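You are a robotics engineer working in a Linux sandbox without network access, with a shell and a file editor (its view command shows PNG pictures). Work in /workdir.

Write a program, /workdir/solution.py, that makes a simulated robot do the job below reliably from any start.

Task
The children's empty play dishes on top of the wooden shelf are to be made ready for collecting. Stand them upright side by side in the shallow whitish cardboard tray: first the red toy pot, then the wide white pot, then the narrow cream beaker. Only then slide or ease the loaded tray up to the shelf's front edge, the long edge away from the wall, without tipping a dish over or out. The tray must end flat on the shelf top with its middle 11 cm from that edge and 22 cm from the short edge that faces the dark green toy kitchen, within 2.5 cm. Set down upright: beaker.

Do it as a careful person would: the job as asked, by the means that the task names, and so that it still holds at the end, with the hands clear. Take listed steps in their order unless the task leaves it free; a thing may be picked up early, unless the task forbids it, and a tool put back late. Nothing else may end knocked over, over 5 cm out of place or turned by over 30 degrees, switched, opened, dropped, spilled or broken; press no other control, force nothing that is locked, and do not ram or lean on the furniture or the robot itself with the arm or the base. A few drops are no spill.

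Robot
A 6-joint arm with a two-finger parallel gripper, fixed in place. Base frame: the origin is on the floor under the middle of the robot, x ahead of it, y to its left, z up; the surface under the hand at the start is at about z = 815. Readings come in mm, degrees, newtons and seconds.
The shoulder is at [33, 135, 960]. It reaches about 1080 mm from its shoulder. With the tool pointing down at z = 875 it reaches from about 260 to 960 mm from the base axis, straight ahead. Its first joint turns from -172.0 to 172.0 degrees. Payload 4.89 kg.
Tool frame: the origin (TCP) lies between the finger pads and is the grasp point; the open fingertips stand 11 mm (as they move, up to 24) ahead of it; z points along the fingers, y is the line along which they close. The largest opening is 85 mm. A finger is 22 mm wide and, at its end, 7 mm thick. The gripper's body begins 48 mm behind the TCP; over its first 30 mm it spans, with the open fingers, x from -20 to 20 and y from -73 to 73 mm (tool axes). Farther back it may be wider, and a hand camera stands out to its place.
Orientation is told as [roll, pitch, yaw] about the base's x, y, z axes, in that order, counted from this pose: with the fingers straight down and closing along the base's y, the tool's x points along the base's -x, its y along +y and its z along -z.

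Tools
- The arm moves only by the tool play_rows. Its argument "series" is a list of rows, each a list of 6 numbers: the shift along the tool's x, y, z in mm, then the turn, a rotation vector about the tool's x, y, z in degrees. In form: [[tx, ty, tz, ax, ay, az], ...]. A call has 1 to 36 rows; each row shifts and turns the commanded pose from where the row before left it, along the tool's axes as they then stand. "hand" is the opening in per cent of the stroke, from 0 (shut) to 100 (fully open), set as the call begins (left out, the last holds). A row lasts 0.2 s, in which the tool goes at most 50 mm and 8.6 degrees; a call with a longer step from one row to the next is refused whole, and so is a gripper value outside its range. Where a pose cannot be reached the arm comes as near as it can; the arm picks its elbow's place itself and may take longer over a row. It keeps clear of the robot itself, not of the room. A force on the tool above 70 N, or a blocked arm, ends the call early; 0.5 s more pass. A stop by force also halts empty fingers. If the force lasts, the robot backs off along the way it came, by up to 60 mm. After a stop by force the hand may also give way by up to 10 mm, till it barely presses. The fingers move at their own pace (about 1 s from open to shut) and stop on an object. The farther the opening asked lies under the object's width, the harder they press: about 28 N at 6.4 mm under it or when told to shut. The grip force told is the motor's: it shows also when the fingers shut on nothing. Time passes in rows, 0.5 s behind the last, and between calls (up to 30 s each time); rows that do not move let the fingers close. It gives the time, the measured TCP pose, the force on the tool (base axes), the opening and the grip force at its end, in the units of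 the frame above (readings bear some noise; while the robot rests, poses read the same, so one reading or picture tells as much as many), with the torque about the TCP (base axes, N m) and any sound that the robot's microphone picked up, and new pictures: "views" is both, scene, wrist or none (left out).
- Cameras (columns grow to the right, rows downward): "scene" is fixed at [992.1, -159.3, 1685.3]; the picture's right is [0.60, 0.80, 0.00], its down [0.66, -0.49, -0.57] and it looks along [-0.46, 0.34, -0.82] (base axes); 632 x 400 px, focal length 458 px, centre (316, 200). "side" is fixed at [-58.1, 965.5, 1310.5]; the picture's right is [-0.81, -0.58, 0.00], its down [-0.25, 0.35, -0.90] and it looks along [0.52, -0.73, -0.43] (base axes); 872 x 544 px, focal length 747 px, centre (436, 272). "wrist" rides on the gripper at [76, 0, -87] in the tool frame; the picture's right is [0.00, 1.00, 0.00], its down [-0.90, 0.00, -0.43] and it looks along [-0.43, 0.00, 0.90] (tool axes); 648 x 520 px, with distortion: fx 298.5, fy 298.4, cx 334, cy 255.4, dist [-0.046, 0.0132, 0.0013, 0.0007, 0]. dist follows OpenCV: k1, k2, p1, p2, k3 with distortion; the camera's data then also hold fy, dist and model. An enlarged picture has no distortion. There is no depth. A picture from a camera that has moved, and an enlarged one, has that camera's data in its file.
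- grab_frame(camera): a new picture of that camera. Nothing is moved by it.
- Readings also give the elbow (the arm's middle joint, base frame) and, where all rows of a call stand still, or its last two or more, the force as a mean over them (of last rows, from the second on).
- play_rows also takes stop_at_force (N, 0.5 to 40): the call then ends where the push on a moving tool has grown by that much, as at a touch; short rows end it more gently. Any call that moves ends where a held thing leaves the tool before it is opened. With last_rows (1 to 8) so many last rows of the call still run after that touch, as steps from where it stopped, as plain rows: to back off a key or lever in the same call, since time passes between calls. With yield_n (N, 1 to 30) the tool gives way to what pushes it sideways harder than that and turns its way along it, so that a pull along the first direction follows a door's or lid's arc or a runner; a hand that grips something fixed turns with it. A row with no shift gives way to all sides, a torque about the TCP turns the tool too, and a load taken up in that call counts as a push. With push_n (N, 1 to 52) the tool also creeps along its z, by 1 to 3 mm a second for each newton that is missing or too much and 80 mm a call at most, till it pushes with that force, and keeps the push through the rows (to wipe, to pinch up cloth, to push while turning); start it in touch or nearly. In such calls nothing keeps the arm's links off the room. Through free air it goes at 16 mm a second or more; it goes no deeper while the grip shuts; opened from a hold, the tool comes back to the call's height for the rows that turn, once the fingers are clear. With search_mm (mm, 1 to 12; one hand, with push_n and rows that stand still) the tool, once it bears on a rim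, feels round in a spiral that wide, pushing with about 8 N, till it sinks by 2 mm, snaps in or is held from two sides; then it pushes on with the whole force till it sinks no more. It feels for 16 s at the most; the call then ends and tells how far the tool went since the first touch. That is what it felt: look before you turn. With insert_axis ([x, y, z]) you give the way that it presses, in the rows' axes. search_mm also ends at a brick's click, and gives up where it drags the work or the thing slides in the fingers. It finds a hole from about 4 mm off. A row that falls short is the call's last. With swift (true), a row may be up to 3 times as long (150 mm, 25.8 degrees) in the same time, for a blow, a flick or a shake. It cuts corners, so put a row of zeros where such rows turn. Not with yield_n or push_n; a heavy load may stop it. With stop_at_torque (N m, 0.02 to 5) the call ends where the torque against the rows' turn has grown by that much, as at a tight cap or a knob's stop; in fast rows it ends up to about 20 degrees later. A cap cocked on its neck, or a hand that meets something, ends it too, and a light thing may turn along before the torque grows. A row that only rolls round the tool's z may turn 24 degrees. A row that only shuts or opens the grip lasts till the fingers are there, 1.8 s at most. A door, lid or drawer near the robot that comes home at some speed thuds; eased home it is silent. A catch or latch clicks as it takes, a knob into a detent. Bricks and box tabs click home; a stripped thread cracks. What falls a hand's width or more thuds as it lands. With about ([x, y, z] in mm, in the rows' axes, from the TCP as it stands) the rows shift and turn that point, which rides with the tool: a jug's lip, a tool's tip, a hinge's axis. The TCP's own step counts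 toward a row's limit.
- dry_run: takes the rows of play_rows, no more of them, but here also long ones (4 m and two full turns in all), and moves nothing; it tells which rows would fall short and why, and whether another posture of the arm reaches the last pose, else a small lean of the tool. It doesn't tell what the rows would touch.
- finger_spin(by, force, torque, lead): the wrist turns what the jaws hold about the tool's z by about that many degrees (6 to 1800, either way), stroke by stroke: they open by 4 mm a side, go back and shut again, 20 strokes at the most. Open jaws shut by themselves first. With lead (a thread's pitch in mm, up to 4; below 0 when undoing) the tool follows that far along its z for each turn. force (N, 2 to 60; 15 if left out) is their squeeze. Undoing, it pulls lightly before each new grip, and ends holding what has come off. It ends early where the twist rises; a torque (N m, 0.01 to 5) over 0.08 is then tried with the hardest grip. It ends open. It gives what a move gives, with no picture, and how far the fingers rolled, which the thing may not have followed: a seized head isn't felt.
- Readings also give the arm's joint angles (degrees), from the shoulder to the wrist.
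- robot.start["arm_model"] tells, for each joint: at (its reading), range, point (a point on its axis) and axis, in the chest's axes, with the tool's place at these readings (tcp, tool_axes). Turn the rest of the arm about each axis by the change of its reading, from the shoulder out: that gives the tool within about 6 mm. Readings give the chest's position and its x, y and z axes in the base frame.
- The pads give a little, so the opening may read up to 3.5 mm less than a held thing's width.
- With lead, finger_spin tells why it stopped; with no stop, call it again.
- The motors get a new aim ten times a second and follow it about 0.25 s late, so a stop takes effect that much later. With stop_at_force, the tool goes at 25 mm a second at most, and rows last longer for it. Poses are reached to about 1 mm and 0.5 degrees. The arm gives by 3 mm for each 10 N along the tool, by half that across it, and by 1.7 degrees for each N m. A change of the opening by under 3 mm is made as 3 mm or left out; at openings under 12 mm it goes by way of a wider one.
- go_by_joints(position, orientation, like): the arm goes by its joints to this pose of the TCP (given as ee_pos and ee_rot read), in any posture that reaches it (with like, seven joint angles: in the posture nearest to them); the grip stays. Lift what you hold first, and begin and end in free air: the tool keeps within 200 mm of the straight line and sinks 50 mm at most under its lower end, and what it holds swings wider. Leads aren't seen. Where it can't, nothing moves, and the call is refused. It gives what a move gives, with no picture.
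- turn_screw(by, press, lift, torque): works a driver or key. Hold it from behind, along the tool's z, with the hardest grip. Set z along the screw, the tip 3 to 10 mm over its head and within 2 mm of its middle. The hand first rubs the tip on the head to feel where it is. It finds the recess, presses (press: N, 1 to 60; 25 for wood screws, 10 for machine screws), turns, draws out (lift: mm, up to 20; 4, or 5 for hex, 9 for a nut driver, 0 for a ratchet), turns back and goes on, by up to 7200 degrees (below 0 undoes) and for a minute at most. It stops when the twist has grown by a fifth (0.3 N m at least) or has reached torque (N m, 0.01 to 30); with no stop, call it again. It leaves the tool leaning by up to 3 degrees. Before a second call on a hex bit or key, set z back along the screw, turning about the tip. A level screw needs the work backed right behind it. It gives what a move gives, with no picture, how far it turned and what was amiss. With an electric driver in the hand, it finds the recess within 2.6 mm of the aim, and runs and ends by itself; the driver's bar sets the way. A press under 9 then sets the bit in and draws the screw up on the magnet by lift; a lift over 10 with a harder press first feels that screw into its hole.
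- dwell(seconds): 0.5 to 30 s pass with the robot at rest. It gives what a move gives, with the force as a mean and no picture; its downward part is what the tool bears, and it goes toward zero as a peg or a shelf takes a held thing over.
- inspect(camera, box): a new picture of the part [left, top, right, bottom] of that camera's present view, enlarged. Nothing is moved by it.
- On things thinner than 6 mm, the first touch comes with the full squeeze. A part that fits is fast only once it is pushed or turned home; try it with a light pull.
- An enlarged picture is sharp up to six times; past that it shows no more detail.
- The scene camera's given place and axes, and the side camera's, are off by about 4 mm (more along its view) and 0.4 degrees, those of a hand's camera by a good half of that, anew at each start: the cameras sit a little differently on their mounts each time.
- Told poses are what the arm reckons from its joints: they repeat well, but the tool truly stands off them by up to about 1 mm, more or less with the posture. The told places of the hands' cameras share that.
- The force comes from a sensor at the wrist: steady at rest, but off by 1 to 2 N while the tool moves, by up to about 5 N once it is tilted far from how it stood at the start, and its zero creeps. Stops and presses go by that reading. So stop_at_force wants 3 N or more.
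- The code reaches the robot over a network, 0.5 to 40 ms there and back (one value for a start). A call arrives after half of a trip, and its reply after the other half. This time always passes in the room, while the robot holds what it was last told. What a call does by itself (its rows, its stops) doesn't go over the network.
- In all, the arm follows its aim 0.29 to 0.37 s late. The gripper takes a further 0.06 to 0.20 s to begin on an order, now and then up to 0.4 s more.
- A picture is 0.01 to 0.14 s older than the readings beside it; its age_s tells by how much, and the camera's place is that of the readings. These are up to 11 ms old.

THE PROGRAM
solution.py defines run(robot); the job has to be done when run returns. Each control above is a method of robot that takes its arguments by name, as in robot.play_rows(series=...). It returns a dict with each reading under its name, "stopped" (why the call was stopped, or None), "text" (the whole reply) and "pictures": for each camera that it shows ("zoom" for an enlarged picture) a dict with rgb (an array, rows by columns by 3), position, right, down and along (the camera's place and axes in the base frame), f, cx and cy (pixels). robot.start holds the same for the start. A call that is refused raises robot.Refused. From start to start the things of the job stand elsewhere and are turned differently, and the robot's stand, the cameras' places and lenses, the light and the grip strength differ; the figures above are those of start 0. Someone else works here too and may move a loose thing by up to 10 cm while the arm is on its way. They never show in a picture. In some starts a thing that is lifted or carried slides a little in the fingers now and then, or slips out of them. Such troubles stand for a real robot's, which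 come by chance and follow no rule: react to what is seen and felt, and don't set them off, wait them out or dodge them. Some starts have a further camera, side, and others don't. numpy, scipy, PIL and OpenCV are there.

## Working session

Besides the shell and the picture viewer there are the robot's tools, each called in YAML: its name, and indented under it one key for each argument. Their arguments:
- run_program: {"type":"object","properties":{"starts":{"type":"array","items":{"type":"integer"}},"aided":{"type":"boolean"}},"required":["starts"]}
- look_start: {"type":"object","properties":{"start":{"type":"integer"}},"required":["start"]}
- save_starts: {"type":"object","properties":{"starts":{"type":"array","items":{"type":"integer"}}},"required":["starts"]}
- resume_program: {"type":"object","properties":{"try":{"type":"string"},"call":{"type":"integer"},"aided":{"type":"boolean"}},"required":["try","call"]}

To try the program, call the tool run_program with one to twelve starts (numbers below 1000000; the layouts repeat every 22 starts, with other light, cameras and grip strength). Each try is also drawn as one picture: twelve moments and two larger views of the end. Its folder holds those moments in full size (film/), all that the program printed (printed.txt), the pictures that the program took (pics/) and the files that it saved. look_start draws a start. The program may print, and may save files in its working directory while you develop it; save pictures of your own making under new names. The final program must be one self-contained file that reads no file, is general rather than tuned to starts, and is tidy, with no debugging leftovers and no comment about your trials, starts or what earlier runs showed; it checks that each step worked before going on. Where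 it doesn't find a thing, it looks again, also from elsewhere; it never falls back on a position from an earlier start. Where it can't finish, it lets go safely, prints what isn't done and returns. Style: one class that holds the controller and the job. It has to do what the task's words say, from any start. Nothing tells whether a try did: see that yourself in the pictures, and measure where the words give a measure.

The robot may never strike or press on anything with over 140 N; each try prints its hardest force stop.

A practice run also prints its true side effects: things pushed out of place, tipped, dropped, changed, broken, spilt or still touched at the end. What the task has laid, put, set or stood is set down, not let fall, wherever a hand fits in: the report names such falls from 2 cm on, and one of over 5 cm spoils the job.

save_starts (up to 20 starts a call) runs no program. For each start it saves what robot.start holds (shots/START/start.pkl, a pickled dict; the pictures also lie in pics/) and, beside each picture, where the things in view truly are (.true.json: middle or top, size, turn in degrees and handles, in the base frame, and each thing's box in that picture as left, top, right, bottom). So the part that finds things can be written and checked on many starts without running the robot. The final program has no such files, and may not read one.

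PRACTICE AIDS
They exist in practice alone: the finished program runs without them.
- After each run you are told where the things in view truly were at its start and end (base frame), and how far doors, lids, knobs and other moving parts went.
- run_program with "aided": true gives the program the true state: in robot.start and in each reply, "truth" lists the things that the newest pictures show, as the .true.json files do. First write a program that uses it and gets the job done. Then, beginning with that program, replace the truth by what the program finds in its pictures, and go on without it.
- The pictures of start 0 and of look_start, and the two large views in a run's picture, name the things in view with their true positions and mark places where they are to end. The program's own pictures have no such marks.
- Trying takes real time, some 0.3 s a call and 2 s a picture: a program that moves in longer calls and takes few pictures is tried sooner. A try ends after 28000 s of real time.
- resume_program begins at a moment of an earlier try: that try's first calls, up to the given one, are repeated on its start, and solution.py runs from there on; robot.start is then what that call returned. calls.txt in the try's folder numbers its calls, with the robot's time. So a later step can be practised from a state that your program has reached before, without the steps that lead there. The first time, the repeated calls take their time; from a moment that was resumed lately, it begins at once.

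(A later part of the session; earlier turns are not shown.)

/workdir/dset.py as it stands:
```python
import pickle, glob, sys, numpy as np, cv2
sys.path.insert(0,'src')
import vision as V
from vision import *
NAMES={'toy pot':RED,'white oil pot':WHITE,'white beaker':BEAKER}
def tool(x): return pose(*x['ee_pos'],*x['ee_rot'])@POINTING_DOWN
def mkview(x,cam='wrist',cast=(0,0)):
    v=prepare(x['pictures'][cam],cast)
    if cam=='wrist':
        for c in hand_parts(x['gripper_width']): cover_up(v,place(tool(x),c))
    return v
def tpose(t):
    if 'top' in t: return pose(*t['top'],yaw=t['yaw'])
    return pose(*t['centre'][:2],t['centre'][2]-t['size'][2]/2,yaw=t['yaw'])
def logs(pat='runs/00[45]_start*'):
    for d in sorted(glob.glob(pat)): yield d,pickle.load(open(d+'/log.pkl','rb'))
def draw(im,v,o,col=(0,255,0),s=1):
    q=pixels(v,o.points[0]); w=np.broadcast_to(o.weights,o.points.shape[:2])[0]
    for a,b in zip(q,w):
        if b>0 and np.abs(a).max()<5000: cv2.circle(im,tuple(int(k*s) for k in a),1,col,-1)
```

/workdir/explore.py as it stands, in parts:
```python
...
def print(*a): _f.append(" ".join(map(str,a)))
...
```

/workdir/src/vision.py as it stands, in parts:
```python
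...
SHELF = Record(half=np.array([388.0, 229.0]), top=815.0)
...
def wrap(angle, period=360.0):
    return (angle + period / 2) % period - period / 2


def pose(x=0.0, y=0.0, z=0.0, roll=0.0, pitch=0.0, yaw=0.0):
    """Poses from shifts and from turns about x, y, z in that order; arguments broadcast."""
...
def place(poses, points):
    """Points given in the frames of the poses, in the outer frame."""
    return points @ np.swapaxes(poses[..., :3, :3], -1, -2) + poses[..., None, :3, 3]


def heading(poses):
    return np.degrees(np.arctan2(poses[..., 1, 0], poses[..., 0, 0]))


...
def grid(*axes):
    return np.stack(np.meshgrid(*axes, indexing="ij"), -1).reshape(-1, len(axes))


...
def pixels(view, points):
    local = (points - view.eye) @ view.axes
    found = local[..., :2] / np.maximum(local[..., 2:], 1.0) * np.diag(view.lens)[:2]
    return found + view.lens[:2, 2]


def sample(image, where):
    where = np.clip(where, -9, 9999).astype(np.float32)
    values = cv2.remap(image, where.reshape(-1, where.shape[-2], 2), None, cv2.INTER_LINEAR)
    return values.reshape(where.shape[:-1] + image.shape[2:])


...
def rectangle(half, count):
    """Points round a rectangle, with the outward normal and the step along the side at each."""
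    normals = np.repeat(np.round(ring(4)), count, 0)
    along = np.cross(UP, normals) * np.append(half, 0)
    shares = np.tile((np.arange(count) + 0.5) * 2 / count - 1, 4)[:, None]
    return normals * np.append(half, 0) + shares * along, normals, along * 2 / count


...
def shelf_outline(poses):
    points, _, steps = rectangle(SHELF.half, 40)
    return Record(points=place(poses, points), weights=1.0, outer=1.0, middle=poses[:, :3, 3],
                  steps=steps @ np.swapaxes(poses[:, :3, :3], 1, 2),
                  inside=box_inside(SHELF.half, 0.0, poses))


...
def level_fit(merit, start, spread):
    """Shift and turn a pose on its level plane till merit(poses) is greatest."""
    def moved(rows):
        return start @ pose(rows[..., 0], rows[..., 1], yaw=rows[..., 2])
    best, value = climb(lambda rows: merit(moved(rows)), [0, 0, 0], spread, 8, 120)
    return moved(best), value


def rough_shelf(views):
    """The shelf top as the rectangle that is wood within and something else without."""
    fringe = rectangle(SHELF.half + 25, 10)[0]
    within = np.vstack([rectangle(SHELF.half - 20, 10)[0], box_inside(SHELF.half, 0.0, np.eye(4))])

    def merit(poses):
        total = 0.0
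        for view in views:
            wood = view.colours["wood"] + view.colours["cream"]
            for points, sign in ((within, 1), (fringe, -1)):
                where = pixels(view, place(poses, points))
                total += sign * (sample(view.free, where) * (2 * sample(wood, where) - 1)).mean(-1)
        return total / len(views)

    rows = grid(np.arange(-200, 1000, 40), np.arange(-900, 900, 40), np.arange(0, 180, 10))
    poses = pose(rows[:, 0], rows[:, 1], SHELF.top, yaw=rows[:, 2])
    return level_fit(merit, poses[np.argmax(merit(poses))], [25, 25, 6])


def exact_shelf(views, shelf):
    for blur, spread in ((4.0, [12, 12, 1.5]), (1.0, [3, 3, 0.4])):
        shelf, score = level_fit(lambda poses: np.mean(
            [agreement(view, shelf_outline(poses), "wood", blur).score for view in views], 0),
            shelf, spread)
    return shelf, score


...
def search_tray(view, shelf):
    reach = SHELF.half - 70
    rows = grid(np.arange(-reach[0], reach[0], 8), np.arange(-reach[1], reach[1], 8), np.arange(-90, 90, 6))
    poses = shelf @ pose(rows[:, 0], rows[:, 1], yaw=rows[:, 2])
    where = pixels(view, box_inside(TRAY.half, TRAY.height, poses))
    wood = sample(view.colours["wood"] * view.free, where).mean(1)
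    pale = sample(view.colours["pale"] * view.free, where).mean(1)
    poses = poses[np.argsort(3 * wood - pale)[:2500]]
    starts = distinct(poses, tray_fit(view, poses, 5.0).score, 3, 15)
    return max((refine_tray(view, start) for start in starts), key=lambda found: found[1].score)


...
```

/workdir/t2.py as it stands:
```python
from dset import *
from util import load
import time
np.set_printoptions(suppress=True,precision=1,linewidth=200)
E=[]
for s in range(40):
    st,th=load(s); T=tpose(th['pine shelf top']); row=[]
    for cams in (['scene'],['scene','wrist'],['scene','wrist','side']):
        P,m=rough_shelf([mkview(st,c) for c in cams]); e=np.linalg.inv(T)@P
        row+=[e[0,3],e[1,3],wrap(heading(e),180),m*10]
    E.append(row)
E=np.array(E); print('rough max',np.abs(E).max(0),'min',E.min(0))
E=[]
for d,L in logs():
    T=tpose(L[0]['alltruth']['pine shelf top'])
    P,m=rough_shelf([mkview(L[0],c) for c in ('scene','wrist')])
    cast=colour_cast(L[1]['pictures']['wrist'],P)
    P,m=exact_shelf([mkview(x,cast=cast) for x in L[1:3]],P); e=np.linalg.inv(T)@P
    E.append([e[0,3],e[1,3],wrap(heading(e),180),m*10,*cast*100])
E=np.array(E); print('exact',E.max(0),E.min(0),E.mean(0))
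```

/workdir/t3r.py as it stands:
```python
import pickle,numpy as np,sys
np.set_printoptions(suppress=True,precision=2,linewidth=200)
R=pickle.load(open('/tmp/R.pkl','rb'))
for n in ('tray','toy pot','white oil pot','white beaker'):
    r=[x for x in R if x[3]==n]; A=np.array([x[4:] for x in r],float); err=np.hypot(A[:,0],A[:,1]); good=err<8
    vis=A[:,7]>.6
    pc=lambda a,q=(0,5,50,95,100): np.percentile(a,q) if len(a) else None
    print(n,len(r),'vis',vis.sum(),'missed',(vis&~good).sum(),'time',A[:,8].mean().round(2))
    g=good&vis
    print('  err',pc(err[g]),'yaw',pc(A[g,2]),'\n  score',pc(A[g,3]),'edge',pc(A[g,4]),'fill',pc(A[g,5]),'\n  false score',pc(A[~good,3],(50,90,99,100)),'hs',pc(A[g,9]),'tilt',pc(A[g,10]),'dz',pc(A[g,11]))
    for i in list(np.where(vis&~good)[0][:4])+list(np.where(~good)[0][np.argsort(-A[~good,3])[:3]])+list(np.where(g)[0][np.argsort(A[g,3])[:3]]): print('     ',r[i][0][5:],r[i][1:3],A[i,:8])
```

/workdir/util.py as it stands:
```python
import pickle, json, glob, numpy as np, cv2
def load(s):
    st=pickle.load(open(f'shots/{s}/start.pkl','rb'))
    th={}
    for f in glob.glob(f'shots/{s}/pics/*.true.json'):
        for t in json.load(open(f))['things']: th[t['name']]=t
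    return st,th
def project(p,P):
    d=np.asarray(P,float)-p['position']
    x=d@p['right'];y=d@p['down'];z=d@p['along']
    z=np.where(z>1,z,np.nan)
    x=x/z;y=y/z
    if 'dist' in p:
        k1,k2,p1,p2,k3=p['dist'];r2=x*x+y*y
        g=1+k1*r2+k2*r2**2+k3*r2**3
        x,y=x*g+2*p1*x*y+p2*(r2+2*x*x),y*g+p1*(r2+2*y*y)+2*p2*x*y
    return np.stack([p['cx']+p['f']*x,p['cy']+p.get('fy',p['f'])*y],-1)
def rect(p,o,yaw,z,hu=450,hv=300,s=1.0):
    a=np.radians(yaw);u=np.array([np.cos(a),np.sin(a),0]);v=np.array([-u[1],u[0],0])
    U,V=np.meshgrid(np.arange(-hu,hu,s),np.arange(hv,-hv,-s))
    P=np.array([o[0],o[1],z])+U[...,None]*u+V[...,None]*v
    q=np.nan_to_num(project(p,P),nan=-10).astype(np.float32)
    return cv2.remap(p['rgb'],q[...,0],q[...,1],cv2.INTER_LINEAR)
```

```bash
cd /workdir; export OMP_NUM_THREADS=1 OPENBLAS_NUM_THREADS=1; cat > t4.py <<'E'
from dset import *
from util import load
ims=[]
for s in range(40):
    st,th=load(s); T=tpose(th['pine shelf top'])
    v=mkview(st,'scene')
    P,m=rough_shelf([v]); e=np.linalg.inv(T)@P
    if np.abs(e[:2,3]).max()>25:
        print(s,e[:2,3].round(),wrap(heading(e),180).round(),round(m,2))
        im=(np.dstack([v.colours['wood'],v.colours['cream'],v.colours['red']])*255).astype(np.uint8); draw(im,v,shelf_outline(P[None]),(255,255,255)); ims.append(np.hstack([v.rgb,im]))
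cv2.imwrite('/tmp/a.png',np.vstack(ims[:3])[...,::-1])
E
python3 t4.py
```

```text
6 [-259.   11.] -2.0 1.06
9 [-29.  -1.] 1.0 1.35
18 [-146. -150.] -87.0 0.99
20 [-476.   26.] -1.0 0.86
24 [-48.   7.] 1.0 1.11
28 [-280.   10.] 1.0 1.14
30 [-385.   13.] -3.0 1.08
33 [-35.  17.] 0.0 1.32
37 [-241.    0.] 3.0 0.96
```

View /tmp/a.png

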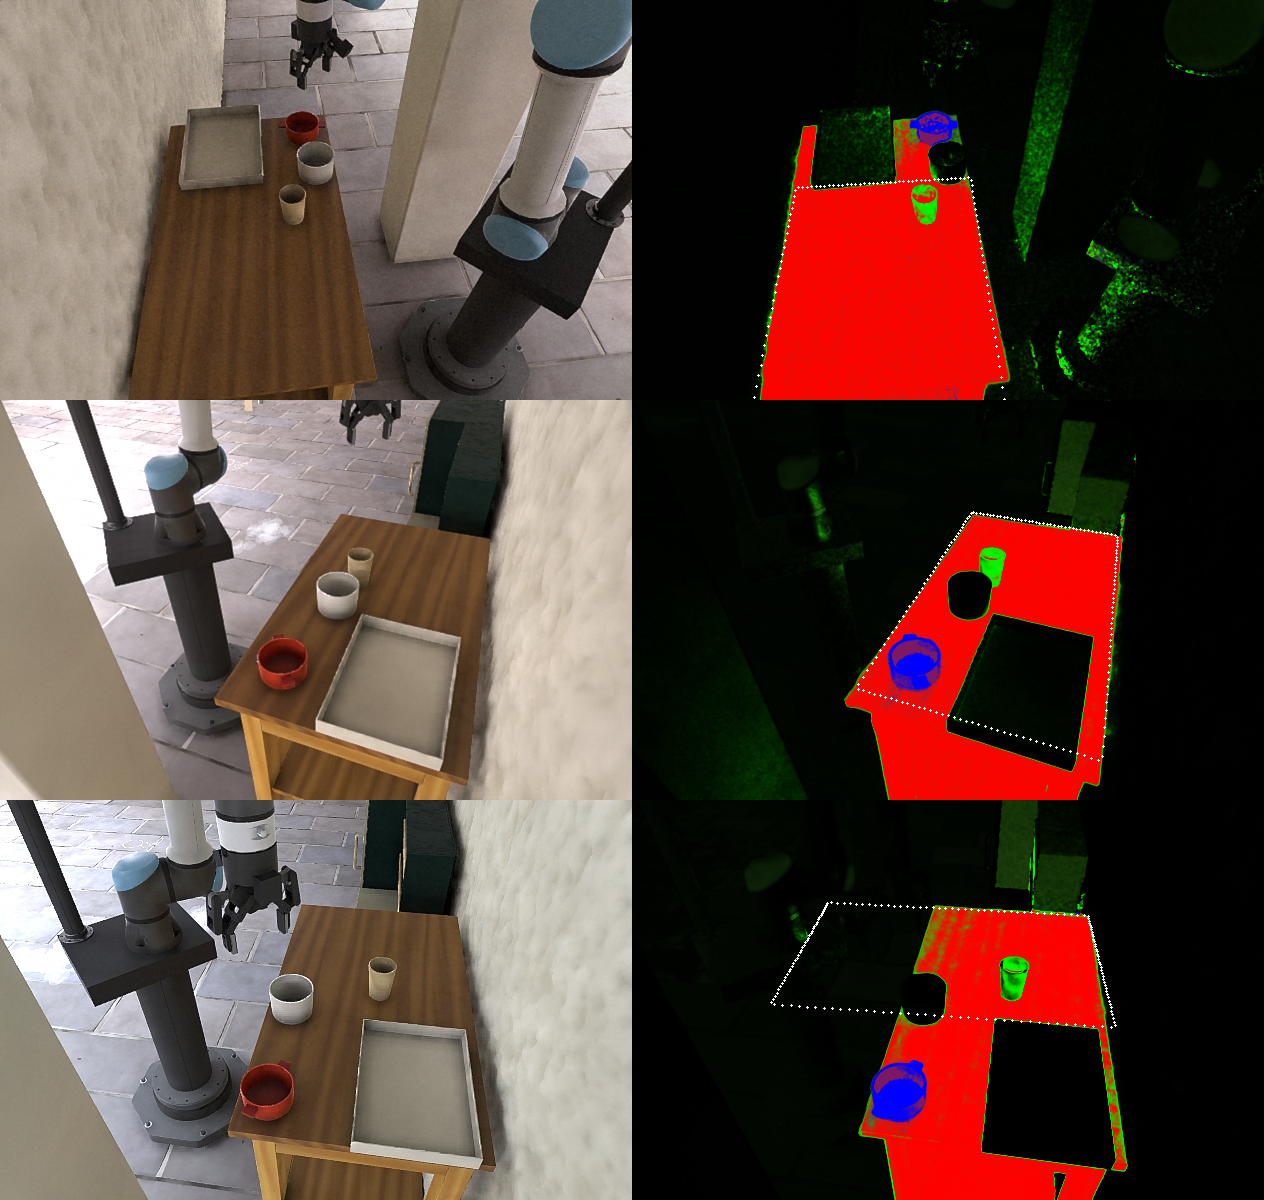

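```bash
cd /workdir; export OMP_NUM_THREADS=1 OPENBLAS_NUM_THREADS=1; python3 - <<'E'
s=open('src/vision.py').read()
a=s.index('def rough_shelf'); b=s.index('def exact_shelf')
s=s[:a]+'''def wooden_area(view):
    """1 within the hull of the largest wooden patch, -1 outside it, 0 where hidden."""
    wood = (view.colours["wood"] * view.free > 0.5).astype(np.uint8)
    wood = cv2.morphologyEx(wood, cv2.MORPH_OPEN, np.ones((3, 3), np.uint8))
    patches = cv2.findContours(wood, cv2.RETR_EXTERNAL, cv2.CHAIN_APPROX_SIMPLE)[0]
    area = -np.ones_like(view.free)
    if patches:
        cv2.fillConvexPoly(area, cv2.convexHull(max(patches, key=cv2.contourArea)), 1.0)
    return area * view.free


def rough_shelf(views):
    """The shelf top as the rectangle that is wood within and something else without."""
    areas = [wooden_area(view) for view in views]

    def merit(poses, band):
        return np.mean([sign * sample(area, pixels(view, place(poses, outline))).mean(-1)
                        for view, area in zip(views, areas) for sign in (1, -1)
                        for outline in [rectangle(SHELF.half - sign * band, 10)[0]]], 0)

    rows = grid(np.arange(-200, 1000, 40), np.arange(-900, 900, 40), np.arange(0, 180, 10))
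    poses = pose(rows[:, 0], rows[:, 1], SHELF.top, yaw=rows[:, 2])
    shelf = poses[np.argmax(merit(poses, 50))]
    for spread in ([30, 30, 6], [10, 10, 2]):
        shelf, score = level_fit(lambda poses: (merit(poses, 30) + merit(poses, 8)) / 2, shelf, spread)
    return shelf, score


'''+s[b:]
s=s.replace('''    where = np.clip(where, -9, 9999).astype(np.float32)
    values = cv2.remap(image, where.reshape(-1, where.shape[-2], 2), None, cv2.INTER_LINEAR)
    return values.reshape(where.shape[:-1] + image.shape[2:])''','''    """The image's values at rows of pixels; 0 outside the image."""
    rows = np.clip(where, -9, 9999).astype(np.float32).reshape(-1, where.shape[-2], 2)
    values = [cv2.remap(image, rows[first:first + 30000], None, cv2.INTER_LINEAR)
              for first in range(0, len(rows), 30000)]
    return np.concatenate(values).reshape(where.shape[:-1] + image.shape[2:])''')
s=s.replace('''rows = grid(np.arange(-reach[0], reach[0], 8), np.arange(-reach[1], reach[1], 8), np.arange(-90, 90, 6))''','''rows = grid(*(np.arange(-half, half, 12) for half in reach), np.arange(-90, 90, 7.5))''')
open('src/vision.py','w').write(s)
s=open('t2.py').read()
s=s.replace("for cams in (['scene'],['scene','wrist'],['scene','wrist','side']):","for cams in (['scene'],['scene','wrist']):")
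s=s.replace("    P,m=exact_shelf(","    P,m0=rough_shelf([mkview(x,cast=cast) for x in L[1:3]]); e0=np.linalg.inv(T)@P\n    P,m=exact_shelf(").replace("*cast*100]","*cast*100,e0[0,3],e0[1,3],m0*10]")
open('t2.py','w').write(s)
E
python3 t2.py & python3 t3.py 'runs/004_start[1456]'; wait; python3 t3r.py
```

```text
rough max [435.1  62.7   8.7   8.7  51.1  57.8  13.9   6.4] min [-435.1  -62.7   -8.7    3.   -51.1  -57.8  -13.9    2.2]
exact [ 4.7  3.2  0.2  8.2 11.3  4.8  4.   5.9  6.8] [-2.5 -4.9 -0.3  6.6 -5.6 -7.8 -9.2 -7.9  5. ] [ 0.5 -0.7  0.   7.4  0.4 -3.9 -0.4 -1.5  6. ]
tray 102 vis 58 missed 3 time 0.93
  err [0.19 0.75 2.9  4.79 7.77] yaw [-0.56 -0.41 -0.03  0.34  0.54] 
  score [0.52 0.55 0.77 0.92 0.98] edge [0.56 0.59 0.74 0.81 0.83] fill [0.35 0.41 0.71 0.97 0.98] 
  false score [0.43 0.64 0.68 0.68] hs [0. 0. 0. 0. 0.] tilt [0. 0. 0. 0. 0.] dz [0. 0. 0. 0. 0.]
      004_start5 (11, 'carry toy pot') [-35.82  42.62 -89.79   0.66   0.58   0.91   0.53   0.62]
      004_start6 (11, 'carry toy pot') [-8.03  0.01 -0.09  0.66  0.6   0.93  0.6   0.62]
      004_start6 (16, 'hover white oil pot') [-42.65  39.24  89.99   0.59   0.51   0.92   0.58   0.64]
      004_start6 (44, 'down tray') [16.83 -0.15 -0.19  0.68  0.62  0.9   0.45  0.43]
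      004_start6 (11, 'carry toy pot') [-8.03  0.01 -0.09  0.66  0.6   0.93  0.6   0.62]
      004_start5 (11, 'carry toy pot') [-35.82  42.62 -89.79   0.66   0.58   0.91   0.53   0.62]
      004_start4 (26, 'hover white oil pot') [ 3.85 -1.51 -0.15  0.52  0.62  0.46  0.68  0.69]
      004_start4 (47, 'carry white beaker') [ 0.91 -2.2  -0.27  0.53  0.66  0.41  0.69  0.69]
      004_start4 (11, 'carry toy pot') [ 1.42  0.84 -0.03  0.55  0.65  0.44  0.63  0.62]
toy pot 98 vis 57 missed 2 time 0.71
  err [0.07 0.87 3.06 5.24 5.45] yaw [-87.   -7.3  -0.   29.8  82. ] 
  score [0.44 0.52 0.75 0.83 0.86] edge [0.53 0.58 0.73 0.77 0.79] fill [0.59 0.66 0.82 0.89 0.89] 
  false score [-0.04  0.19  0.23  0.24] hs [0.   0.11 0.7  0.86 0.87] tilt [0.1  0.43 1.88 6.69 8.64] dz [-22.94 -12.45   2.94  11.51  13.7 ]
      004_start1 (29, 'hover white beaker') [ 12.42 -11.24  78.     0.14   0.28   0.58   0.61   0.7 ]
      004_start4 (39, 'hover white beaker') [-2.77 -8.15 75.    0.19  0.33  0.54  0.8   0.82]
      004_start5 (37, 'carry white beaker') [-46.91  27.21 -60.     0.24   0.25   0.81   0.29   0.46]
      004_start6 (37, 'carry white beaker') [-46.58  29.95 -62.     0.2    0.24   0.72   0.28   0.45]
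      004_start4 (39, 'hover white beaker') [-2.77 -8.15 75.    0.19  0.33  0.54  0.8   0.82]
      004_start4 (16, 'hover white oil pot') [ 2.32 -4.56 -8.    0.44  0.53  0.6   0.63  0.61]
      004_start6 (29, 'hover white beaker') [ -2.4   -2.83 -87.     0.47   0.53   0.72   0.83   0.79]
      004_start4 (50, 'up white beaker') [-2.38 -1.84 -1.    0.5   0.59  0.59  1.    1.  ]
white oil pot 97 vis 60 missed 0 time 0.67
  err [0.6  1.   2.51 4.39 6.87] yaw [0. 0. 0. 0. 0.] 
  score [0.52 0.66 0.79 1.   1.01] edge [0.52 0.63 0.74 0.81 0.82] fill [0.87 0.92 0.97 0.97 0.97] 
  false score [0.27 0.32 0.52 0.53] hs [0. 0. 0. 0. 0.] tilt [0.18 0.26 0.89 2.12 4.53] dz [-2.07 -1.11  1.93  5.62  7.35]
      004_start1 (29, 'hover white beaker') [-9.05  3.02  0.    0.53  0.49  0.96  0.49  0.49]
      004_start4 (40, 'hover2 white beaker') [-8.2   2.37  0.    0.5   0.54  0.82  0.6   0.53]
      004_start6 (29, 'hover white beaker') [-126.28   -5.62    0.      0.33    0.28    0.96    0.63    0.2 ]
      004_start5 (29, 'hover white beaker') [-5.91  3.5   0.    0.52  0.52  0.97  0.78  0.76]
      004_start1 (43, 'hover2 tray') [-3.26 -0.74  0.    0.64  0.62  0.97  0.88  0.88]
      004_start6 (43, 'hover2 tray') [-0.82 -0.96  0.    0.64  0.63  0.97  0.88  0.88]
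white beaker 98 vis 52 missed 1 time 0.64
  err [0.32 0.46 2.25 5.3  5.77] yaw [0. 0. 0. 0. 0.] 
  score [0.51 0.58 0.82 0.9  0.93] edge [0.62 0.64 0.74 0.8  0.81] fill [0.43 0.58 0.81 0.91 0.95] 
  false score [0.04 0.23 0.7  0.9 ] hs [0. 0. 0. 0. 0.] tilt [0.03 0.26 0.79 2.31 3.37] dz [-1.81 -0.48  4.07 11.45 19.23]
      004_start4 (2, 'survey') [ 5.79 -6.08  0.    0.9   0.77  0.82  1.    1.  ]
      004_start4 (2, 'survey') [ 5.79 -6.08  0.    0.9   0.77  0.82  1.    1.  ]
      004_start5 (44, 'down tray') [8.43 0.18 0.   0.31 0.34 0.77 0.24 0.23]
      004_start1 (44, 'down tray') [7.86 1.58 0.   0.27 0.31 0.7  0.26 0.23]
      004_start4 (50, 'up white beaker') [-1.11 -1.04  0.    0.51  0.71  0.43  1.    1.  ]
      004_start4 (53, 'hover2 tray') [ 0.77 -2.59  0.    0.54  0.66  0.61  0.84  0.83]
      004_start4 (52, 'hover tray') [ 0.66 -2.55  0.    0.55  0.69  0.65  1.    1.  ]
```

```bash
cd /workdir; ls; wc -l src/*.py *.py; cat src/vision.py
```

```text
ana.py
col.py
dset.py
explore.py
mont.py
pics
pol.py
r1.py
runs
shape.py
shots
solution.py
src
start0
summ.py
t1.py
t2.py
t3.py
t3r.py
t4.py
util.py
  414 src/vision.py
   26 ana.py
   24 col.py
   20 dset.py
  105 explore.py
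   18 mont.py
   23 pol.py
   12 r1.py
   34 shape.py
  105 solution.py
   15 summ.py
   18 t1.py
   21 t2.py
   28 t3.py
   11 t3r.py
   11 t4.py
   23 util.py
  908 total
"""Load three play dishes into the cardboard tray, then slide the tray to the shelf's front edge.

Lengths are in mm and angles in degrees. A pose is a 4 x 4 matrix in the base frame; the origin
of a dish or of the tray is the middle of its underside. Things are found by fitting their
outlines to the hand camera's pictures, and are looked at again before and after every step.
"""
from types import SimpleNamespace as Record

import cv2
import numpy as np
from scipy.spatial.transform import Rotation

UP = np.array([0.0, 0.0, 1.0])
POINTING_DOWN = np.diag([-1.0, 1.0, -1.0, 1.0])

# Colours as (log red/green, log green/blue) under neutral light.
COLOURS = {"wood": (0.29, 0.47), "red": (0.62, 0.19), "cream": (0.14, 0.37), "pale": (0.02, 0.13)}

SHELF = Record(half=np.array([388.0, 229.0]), top=815.0)
TRAY = Record(half=np.array([146.0, 106.0]), height=32.0, wall=3.2, floor=4.0)
GOAL = np.array([220.0, 110.0]) - SHELF.half
RED = Record(name="red toy pot", colour="red", rim=47.0, foot=43.0, height=50.0, wall=3.8, floor=(42.0, 9.0), handles=66.0)
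WHITE = Record(name="white pot", colour="pale", rim=47.7, foot=43.5, height=70.0, wall=4.2, floor=(41.5, 9.0), handles=0.0)
BEAKER = Record(name="cream beaker", colour="cream", rim=30.5, foot=23.0, height=85.0, wall=3.9, floor=(21.0, 5.0), handles=0.0)


# ---------------------------------------------------------------- geometry

def unit(vectors):
    return vectors / (np.linalg.norm(vectors, axis=-1, keepdims=True) + 1e-9)


def wrap(angle, period=360.0):
    return (angle + period / 2) % period - period / 2


def pose(x=0.0, y=0.0, z=0.0, roll=0.0, pitch=0.0, yaw=0.0):
    """Poses from shifts and from turns about x, y, z in that order; arguments broadcast."""
    values = np.stack(np.broadcast_arrays(x, y, z, roll, pitch, yaw), -1).astype(float)
    flat = values.reshape(-1, 6)
    poses = np.tile(np.eye(4), (len(flat), 1, 1))
    poses[:, :3, :3] = Rotation.from_euler("xyz", flat[:, 3:], degrees=True).as_matrix()
    poses[:, :3, 3] = flat[:, :3]
    return poses.reshape(values.shape[:-1] + (4, 4))


def place(poses, points):
    """Points given in the frames of the poses, in the outer frame."""
    return points @ np.swapaxes(poses[..., :3, :3], -1, -2) + poses[..., None, :3, 3]


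def heading(poses):
    return np.degrees(np.arctan2(poses[..., 1, 0], poses[..., 0, 0]))


def tilt(poses):
    return np.degrees(np.arccos(np.clip(poses[..., 2, 2], -1, 1)))


def ring(count):
    angles = np.arange(count) * 2 * np.pi / count
    return np.stack([np.cos(angles), np.sin(angles), np.zeros(count)], -1)


def grid(*axes):
    return np.stack(np.meshgrid(*axes, indexing="ij"), -1).reshape(-1, len(axes))


def climb(merit, start, spread, rounds=9, count=160):
    """Maximise merit(rows of parameters) near start by the cross-entropy method."""
    random = np.random.default_rng(0)
    best = middle = np.array(start, float)
    cover = np.diag(np.square(spread, dtype=float))
    for _ in range(rounds):
        rows = np.vstack([best, middle, random.multivariate_normal(middle, cover, count)])
        merits = merit(rows)
        elite = rows[np.argsort(-merits)[:count // 8]]
        best, offsets = elite[0], elite - middle
        cover = 0.15 * cover + 0.85 * offsets.T @ offsets / len(elite)
        middle = elite.mean(0)
    return best, merits.max()


# ---------------------------------------------------------------- pictures

def prepare(picture, cast=(0.0, 0.0)):
    """A picture freed of distortion, with its camera, its colour classes and an edge cache."""
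    lens = np.array([[picture["f"], 0, picture["cx"]],
                     [0, picture.get("fy", picture["f"]), picture["cy"]], [0, 0, 1]], float)
    rgb = np.ascontiguousarray(picture["rgb"], np.uint8)
    if picture.get("dist") is not None:
        rgb = cv2.undistort(rgb, lens, np.array(picture["dist"], float))
    logs = np.log(cv2.GaussianBlur(rgb.astype(np.float32), (0, 0), 0.7) + 4)
    chroma = logs[..., :2] - logs[..., 1:]
    balanced = np.minimum(chroma - np.float32(cast), np.float32([COLOURS["red"][0], 0.55]))
    likeness = {name: 1 / (1e-5 + np.square(balanced - np.float32(colour)).sum(-1) ** 2)
                for name, colour in COLOURS.items()}
    total = sum(likeness.values())
    return Record(eye=np.array(picture["position"], float), lens=lens, rgb=rgb, chroma=chroma, edges={},
                  axes=np.array([picture["right"], picture["down"], picture["along"]], float).T,
                  channels=np.dstack([logs.mean(-1), 2 * chroma]),
                  colours={name: share / total for name, share in likeness.items()},
                  free=np.ones(rgb.shape[:2], np.float32))


def pixels(view, points):
    local = (points - view.eye) @ view.axes
    found = local[..., :2] / np.maximum(local[..., 2:], 1.0) * np.diag(view.lens)[:2]
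    return found + view.lens[:2, 2]


def sample(image, where):
    """The image's values at rows of pixels; 0 outside the image."""
    rows = np.clip(where, -9, 9999).astype(np.float32).reshape(-1, where.shape[-2], 2)
    values = [cv2.remap(image, rows[first:first + 30000], None, cv2.INTER_LINEAR)
              for first in range(0, len(rows), 30000)]
    return np.concatenate(values).reshape(where.shape[:-1] + image.shape[2:])


def cover_up(view, corners):
    """Mark the part of the picture behind a convex body as hidden."""
    hull = cv2.convexHull(np.clip(pixels(view, corners), -5000, 5000).astype(np.int32))
    cv2.fillConvexPoly(view.free, hull, 0.0)


def edge_field(view, blur):
    """Edge strength (0 to 1) times the cosine and sine of twice the gradient's angle."""
    if blur not in view.edges:
        smooth = cv2.GaussianBlur(view.channels, (0, 0), blur)
        dx, dy = (cv2.Sobel(smooth, -1, *order, scale=blur / 8) for order in ((1, 0), (0, 1)))
        xx, xy, yy = (dx * dx).sum(-1), (dx * dy).sum(-1), (dy * dy).sum(-1)
        strength = np.sqrt(xx + yy) + 1e-6
        view.edges[blur] = np.dstack([xx - yy, 2 * xy]) / (strength * (strength + 0.05))[..., None]
    return view.edges[blur]


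def agreement(view, outline, colour, blur):
    """How well each of a batch of outlines lies on the picture's edges and on its own colour."""
    rays = outline.points - view.eye
    planes = np.cross(rays, outline.steps)
    inward = np.sign((planes * (outline.middle - view.eye)[:, None]).sum(-1, keepdims=True))
    normals = unit(planes @ view.axes[:, :2]) * inward
    weights = outline.weights * np.linalg.norm(planes, axis=-1) / np.square(rays).sum(-1)
    where = pixels(view, outline.points)
    shown = weights * sample(view.free, where)
    field = sample(edge_field(view, blur), where)
    edge = field[..., 0] * (normals[..., 0] ** 2 - normals[..., 1] ** 2)
    edge += field[..., 1] * 2 * normals[..., 0] * normals[..., 1]
    own, reach = view.colours[colour], normals * (1.0 + 1.5 * blur)
    border = outline.outer * (sample(own, where + reach) - sample(own, where - reach))
    counted = 0.7 * shown.sum(1) + 0.3 * weights.sum(1) + 1e-9
    edge, border = (shown * edge).sum(1) / counted, (shown * border).sum(1) / counted
    fill = filled(view, outline.inside, colour)
    return Record(score=edge + 0.3 * border + 0.4 * (fill - 1), edge=edge, fill=fill, border=border,
                  shown=shown.sum(1) / (weights.sum(1) + 1e-9))


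def filled(view, points, colour):
    """The share of each row of points that shows the colour."""
    where = pixels(view, points)
    shown = sample(view.free, where)
    return (shown * sample(view.colours[colour], where)).sum(-1) / (shown.sum(-1) + 0.5)


# ---------------------------------------------------------------- outlines

def dish_inside(dish, poses):
    levels = [(0.8 * dish.rim, dish.height), (0.4 * dish.rim, dish.height), (0.8 * dish.foot, 4.0)]
    return place(poses, np.vstack([ring(7) * radius + z * UP for radius, z in levels]))


def dish_outline(dish, poses, eye):
    """The visible edges of a tapered open pot: rim, foot, floor and the two sides."""
    local = np.einsum("nji,nj->ni", poses[:, :3, :3], eye - poses[:, :3, 3])
    aside, above = np.hypot(local[:, :1], local[:, 1:2]), local[:, 2:]
    facing = poses @ pose(yaw=np.degrees(np.arctan2(local[:, 1], local[:, 0])))
    limit = (dish.foot + (dish.rim - dish.foot) * above / dish.height) / (aside + 1e-6)
    parts = []

    def circle(count, radius, z, weight, outer):
        radii = np.broadcast_to(radius, (len(poses), count))[..., None]
        steps = np.cross(UP, ring(count)) * radii * 2 * np.pi / count
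        parts.append((ring(count) * radii + z * UP, steps, weight, outer))

    near, open_to_view = ring(40)[:, 0] > limit, above > dish.height
    circle(40, dish.rim - dish.wall * (near & open_to_view), dish.height,
           near | open_to_view, near ^ open_to_view)
    near = ring(24)[:, 0] > limit
    circle(24, dish.foot, 0.0, near | (above < 0), near ^ (above < 0))
    radius, z = dish.floor
    share = (dish.height - z) / np.maximum(above - z, 1e-6)
    through = np.hypot((1 - share) * radius * ring(24)[:, 0] + share * aside,
                       (1 - share) * radius * ring(24)[:, 1]) < dish.rim - 1.5 * dish.wall
    circle(24, radius, z, 0.5 * (through & open_to_view), np.zeros_like(through))
    cosine, shares = np.clip(limit, -1, 1), (np.arange(6)[:, None] + 0.5) / 6
    for side in (-1, 1):
        out = np.stack([cosine, side * np.sqrt(1 - cosine ** 2), 0 * cosine], -1)
        line = out * (dish.rim - dish.foot) + dish.height * UP
        shown = np.repeat(np.abs(limit) < 1, 6, 1)
        parts.append((out * dish.foot + shares * line, np.repeat(line / 6, 6, 1), shown, shown))
    points, steps, weights, outer = (np.concatenate(part, 1) for part in zip(*parts))
    return Record(points=place(facing, points), weights=weights, outer=outer,
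                  steps=steps @ np.swapaxes(facing[:, :3, :3], 1, 2),
                  middle=place(poses, UP[None] * dish.height / 2)[:, 0],
                  inside=dish_inside(dish, poses))


def rectangle(half, count):
    """Points round a rectangle, with the outward normal and the step along the side at each."""
    normals = np.repeat(np.round(ring(4)), count, 0)
    along = np.cross(UP, normals) * np.append(half, 0)
    shares = np.tile((np.arange(count) + 0.5) * 2 / count - 1, 4)[:, None]
    return normals * np.append(half, 0) + shares * along, normals, along * 2 / count


def box_inside(half, z, poses):
    points = grid(np.linspace(-0.92, 0.92, 7) * half[0], np.linspace(-0.9, 0.9, 5) * half[1], [z])
    return place(poses, points)


def tray_outline(poses, eye):
    """The tray's silhouette, and the inner lip of each wall whose outer face shows."""
    points, normals, steps = rectangle(TRAY.half, 16)
    local = np.einsum("nji,nj->ni", poses[:, :3, :3], eye - poses[:, :3, 3])
    near = ((local[:, None] - points) * normals).sum(-1) > 0
    lips = points + TRAY.height * UP - TRAY.wall * normals * near[..., None]
    feet = np.broadcast_to(points, lips.shape)
    return Record(points=place(poses, np.concatenate([lips, feet], 1)),
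                  steps=np.vstack([steps, steps]) @ np.swapaxes(poses[:, :3, :3], 1, 2),
                  weights=np.hstack([np.ones_like(near), near]), outer=np.hstack([~near, near]),
                  middle=poses[:, :3, 3] + UP * TRAY.height / 2,
                  inside=box_inside(TRAY.half, TRAY.height, poses))


def shelf_outline(poses):
    points, _, steps = rectangle(SHELF.half, 40)
    return Record(points=place(poses, points), weights=1.0, outer=1.0, middle=poses[:, :3, 3],
                  steps=steps @ np.swapaxes(poses[:, :3, :3], 1, 2),
                  inside=box_inside(SHELF.half, 0.0, poses))


# ---------------------------------------------------------------- the hand

def fingertip(opening):
    """How far the fingertips stand ahead of the TCP."""
    return np.sqrt(57.5 ** 2 - (opening / 2 - 5.7) ** 2) - 33.0


def hand_parts(opening):
    """The gripper as convex bodies, each given by its corners in the tool frame."""
    pad, tip = opening / 2, fingertip(opening)
    profiles = [(12, [(pad - 1, tip + 1), (pad + 9, tip + 1), (pad - 1, tip - 38), (pad + 15, tip - 38)]),
                (15, [(pad, tip - 38), (pad + 15, tip - 33), (pad + 33, tip - 47), (pad + 5, tip - 58)]),
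                (20, [(pad, tip - 46), (pad + 14, tip - 46), (6, -76), (22, -76)]),
                (15, [(pad + 18, tip - 51), (pad + 33, tip - 47), (48, -80), (72, -66)])]
    parts = [np.array([(x, side * y, z) for x in (-width, width) for y, z in profile])
             for side in (-1, 1) for width, profile in profiles]
    return parts + [grid([-30, 30], [-30, 30], [-62, -80])]


# ---------------------------------------------------------------- finding things

def blur_for(view, z, size):
    """The blur in pixels that spans about this size at height z under the camera."""
    return float(np.clip(np.round(view.lens[0, 0] * size / (view.eye[2] - z)), 1, 6))


def distinct(poses, merits, count, apart):
    """The best few poses that lie apart from each other."""
    chosen = []
    while len(chosen) < count and np.isfinite(merits).any():
        chosen.append(poses[np.argmax(merits)])
        near = np.linalg.norm(poses[:, :3, 3] - chosen[-1][:3, 3], axis=1) < apart
        merits = np.where(near, -np.inf, merits)
    return chosen


def level_fit(merit, start, spread):
    """Shift and turn a pose on its level plane till merit(poses) is greatest."""
    def moved(rows):
        return start @ pose(rows[..., 0], rows[..., 1], yaw=rows[..., 2])
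    best, value = climb(lambda rows: merit(moved(rows)), [0, 0, 0], spread, 8, 120)
    return moved(best), value


def wooden_area(view):
    """1 within the hull of the largest wooden patch, -1 outside it, 0 where hidden."""
    wood = (view.colours["wood"] * view.free > 0.5).astype(np.uint8)
    wood = cv2.morphologyEx(wood, cv2.MORPH_OPEN, np.ones((3, 3), np.uint8))
    patches = cv2.findContours(wood, cv2.RETR_EXTERNAL, cv2.CHAIN_APPROX_SIMPLE)[0]
    area = -np.ones_like(view.free)
    if patches:
        cv2.fillConvexPoly(area, cv2.convexHull(max(patches, key=cv2.contourArea)), 1.0)
    return area * view.free


def rough_shelf(views):
    """The shelf top as the rectangle that is wood within and something else without."""
    areas = [wooden_area(view) for view in views]

    def merit(poses, band):
        return np.mean([sign * sample(area, pixels(view, place(poses, outline))).mean(-1)
                        for view, area in zip(views, areas) for sign in (1, -1)
                        for outline in [rectangle(SHELF.half - sign * band, 10)[0]]], 0)

    rows = grid(np.arange(-200, 1000, 40), np.arange(-900, 900, 40), np.arange(0, 180, 10))
    poses = pose(rows[:, 0], rows[:, 1], SHELF.top, yaw=rows[:, 2])
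    shelf = poses[np.argmax(merit(poses, 50))]
    for spread in ([30, 30, 6], [10, 10, 2]):
        shelf, score = level_fit(lambda poses: (merit(poses, 30) + merit(poses, 8)) / 2, shelf, spread)
    return shelf, score


def exact_shelf(views, shelf):
    for blur, spread in ((4.0, [12, 12, 1.5]), (1.0, [3, 3, 0.4])):
        shelf, score = level_fit(lambda poses: np.mean(
            [agreement(view, shelf_outline(poses), "wood", blur).score for view in views], 0),
            shelf, spread)
    return shelf, score


def colour_cast(picture, shelf):
    view = prepare(picture)
    where = pixels(view, place(shelf, grid(np.linspace(-330, 330, 40), np.linspace(-180, 100, 20), [0])))
    return np.median(sample(view.chroma, where)[sample(view.free, where) > 0.9], 0) - COLOURS["wood"]


def tray_fit(view, poses, size):
    blur = blur_for(view, SHELF.top, size)
    return agreement(view, tray_outline(poses, view.eye), "pale", blur)


def refine_tray(view, tray):
    for size, spread in ((3.0, [5, 5, 2]), (0.8, [2, 2, 0.6])):
        tray, _ = level_fit(lambda poses: tray_fit(view, poses, size).score, tray, spread)
    return tray, tray_fit(view, tray[None], 0.8)


def search_tray(view, shelf):
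    reach = SHELF.half - 70
    rows = grid(*(np.arange(-half, half, 12) for half in reach), np.arange(-90, 90, 7.5))
    poses = shelf @ pose(rows[:, 0], rows[:, 1], yaw=rows[:, 2])
    where = pixels(view, box_inside(TRAY.half, TRAY.height, poses))
    wood = sample(view.colours["wood"] * view.free, where).mean(1)
    pale = sample(view.colours["pale"] * view.free, where).mean(1)
    poses = poses[np.argsort(3 * wood - pale)[:2500]]
    starts = distinct(poses, tray_fit(view, poses, 5.0).score, 3, 15)
    return max((refine_tray(view, start) for start in starts), key=lambda found: found[1].score)


def dish_fit(view, dish, poses, size):
    blur = blur_for(view, poses[0, 2, 3] + dish.height / 2, size)
    return agreement(view, dish_outline(dish, poses, view.eye), dish.colour, blur)


def in_tray(tray, poses, margin=0.0):
    local = (np.linalg.inv(tray) @ poses)[..., :2, 3]
    return (np.abs(local) < TRAY.half - margin).all(-1)


def standing(poses, tray):
    """The poses set upright on whatever lies under them."""
    z = SHELF.top + TRAY.floor * (0 if tray is None else in_tray(tray, poses))
    return pose(poses[..., 0, 3], poses[..., 1, 3], z, yaw=heading(poses))


def refine_standing(view, dish, start, tray):
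    start = standing(start, tray)
    for size, spread in ((2.0, [3, 3, 0]), (0.6, [1.2, 1.2, 0])):
        start, _ = level_fit(lambda poses: dish_fit(view, dish, poses, size).score, start, spread)
    return start, dish_fit(view, dish, start[None], 0.6)


def refine_free(views, dish, start, shift=3.0, turn=4.0):
    """Fit place, height and tilt of a dish, starting from a guess."""
    to_rim = pose(z=dish.height)

    def moved(rows):
        return start @ to_rim @ pose(*np.moveaxis(rows, -1, 0)) @ np.linalg.inv(to_rim)

    for size, scale in ((2.0, 1.0), (0.6, 0.4)):
        best, score = climb(lambda rows: np.mean(
            [dish_fit(view, dish, moved(rows), size).score for view in views], 0),
            np.zeros(5), scale * np.array([shift, shift, shift, turn, turn]), 10, 200)
        start = moved(best)
    return start, score


def search_standing(view, dish, shelf, tray):
    rows = grid(*(np.arange(-half, half, 5) for half in SHELF.half + [60, 0]))
    poses = standing(shelf @ pose(rows[:, 0], rows[:, 1]), tray)
    poses = poses[np.argsort(-filled(view, dish_inside(dish, poses), dish.colour))[:3500]]
    starts = distinct(poses, dish_fit(view, dish, poses, 3.0).score, 3, 10)
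    return max((refine_standing(view, dish, start, tray) for start in starts),
               key=lambda found: found[1].score)


def handle_outline(dish, poses):
    points, normals, steps = rectangle(np.array([dish.handles, 11.0]), 30)
    keep = np.abs(points[:, 0]) > dish.rim + 2
    level = (dish.height - HZ) * UP
    inside = grid([-62, -57, -52, 52, 57, 62], [-6, 0, 6], [0]) + level
    return Record(points=place(poses, points[keep] + level), weights=1.0, outer=1.0,
                  steps=steps[keep] @ np.swapaxes(poses[:, :3, :3], 1, 2),
                  middle=place(poses, level[None])[:, 0], inside=place(poses, inside))


def turn_to_handles(view, dish, start):
    """The pose turned about its own axis so that x runs through the handles, and how well."""
    poses = start @ pose(yaw=np.arange(-90.0, 90.0))
    blur = blur_for(view, start[2, 3] + dish.height, 1.5)
    scores = agreement(view, handle_outline(dish, poses), dish.colour, blur).score
    return poses[np.argmax(scores)], scores.max()
HZ=4
```

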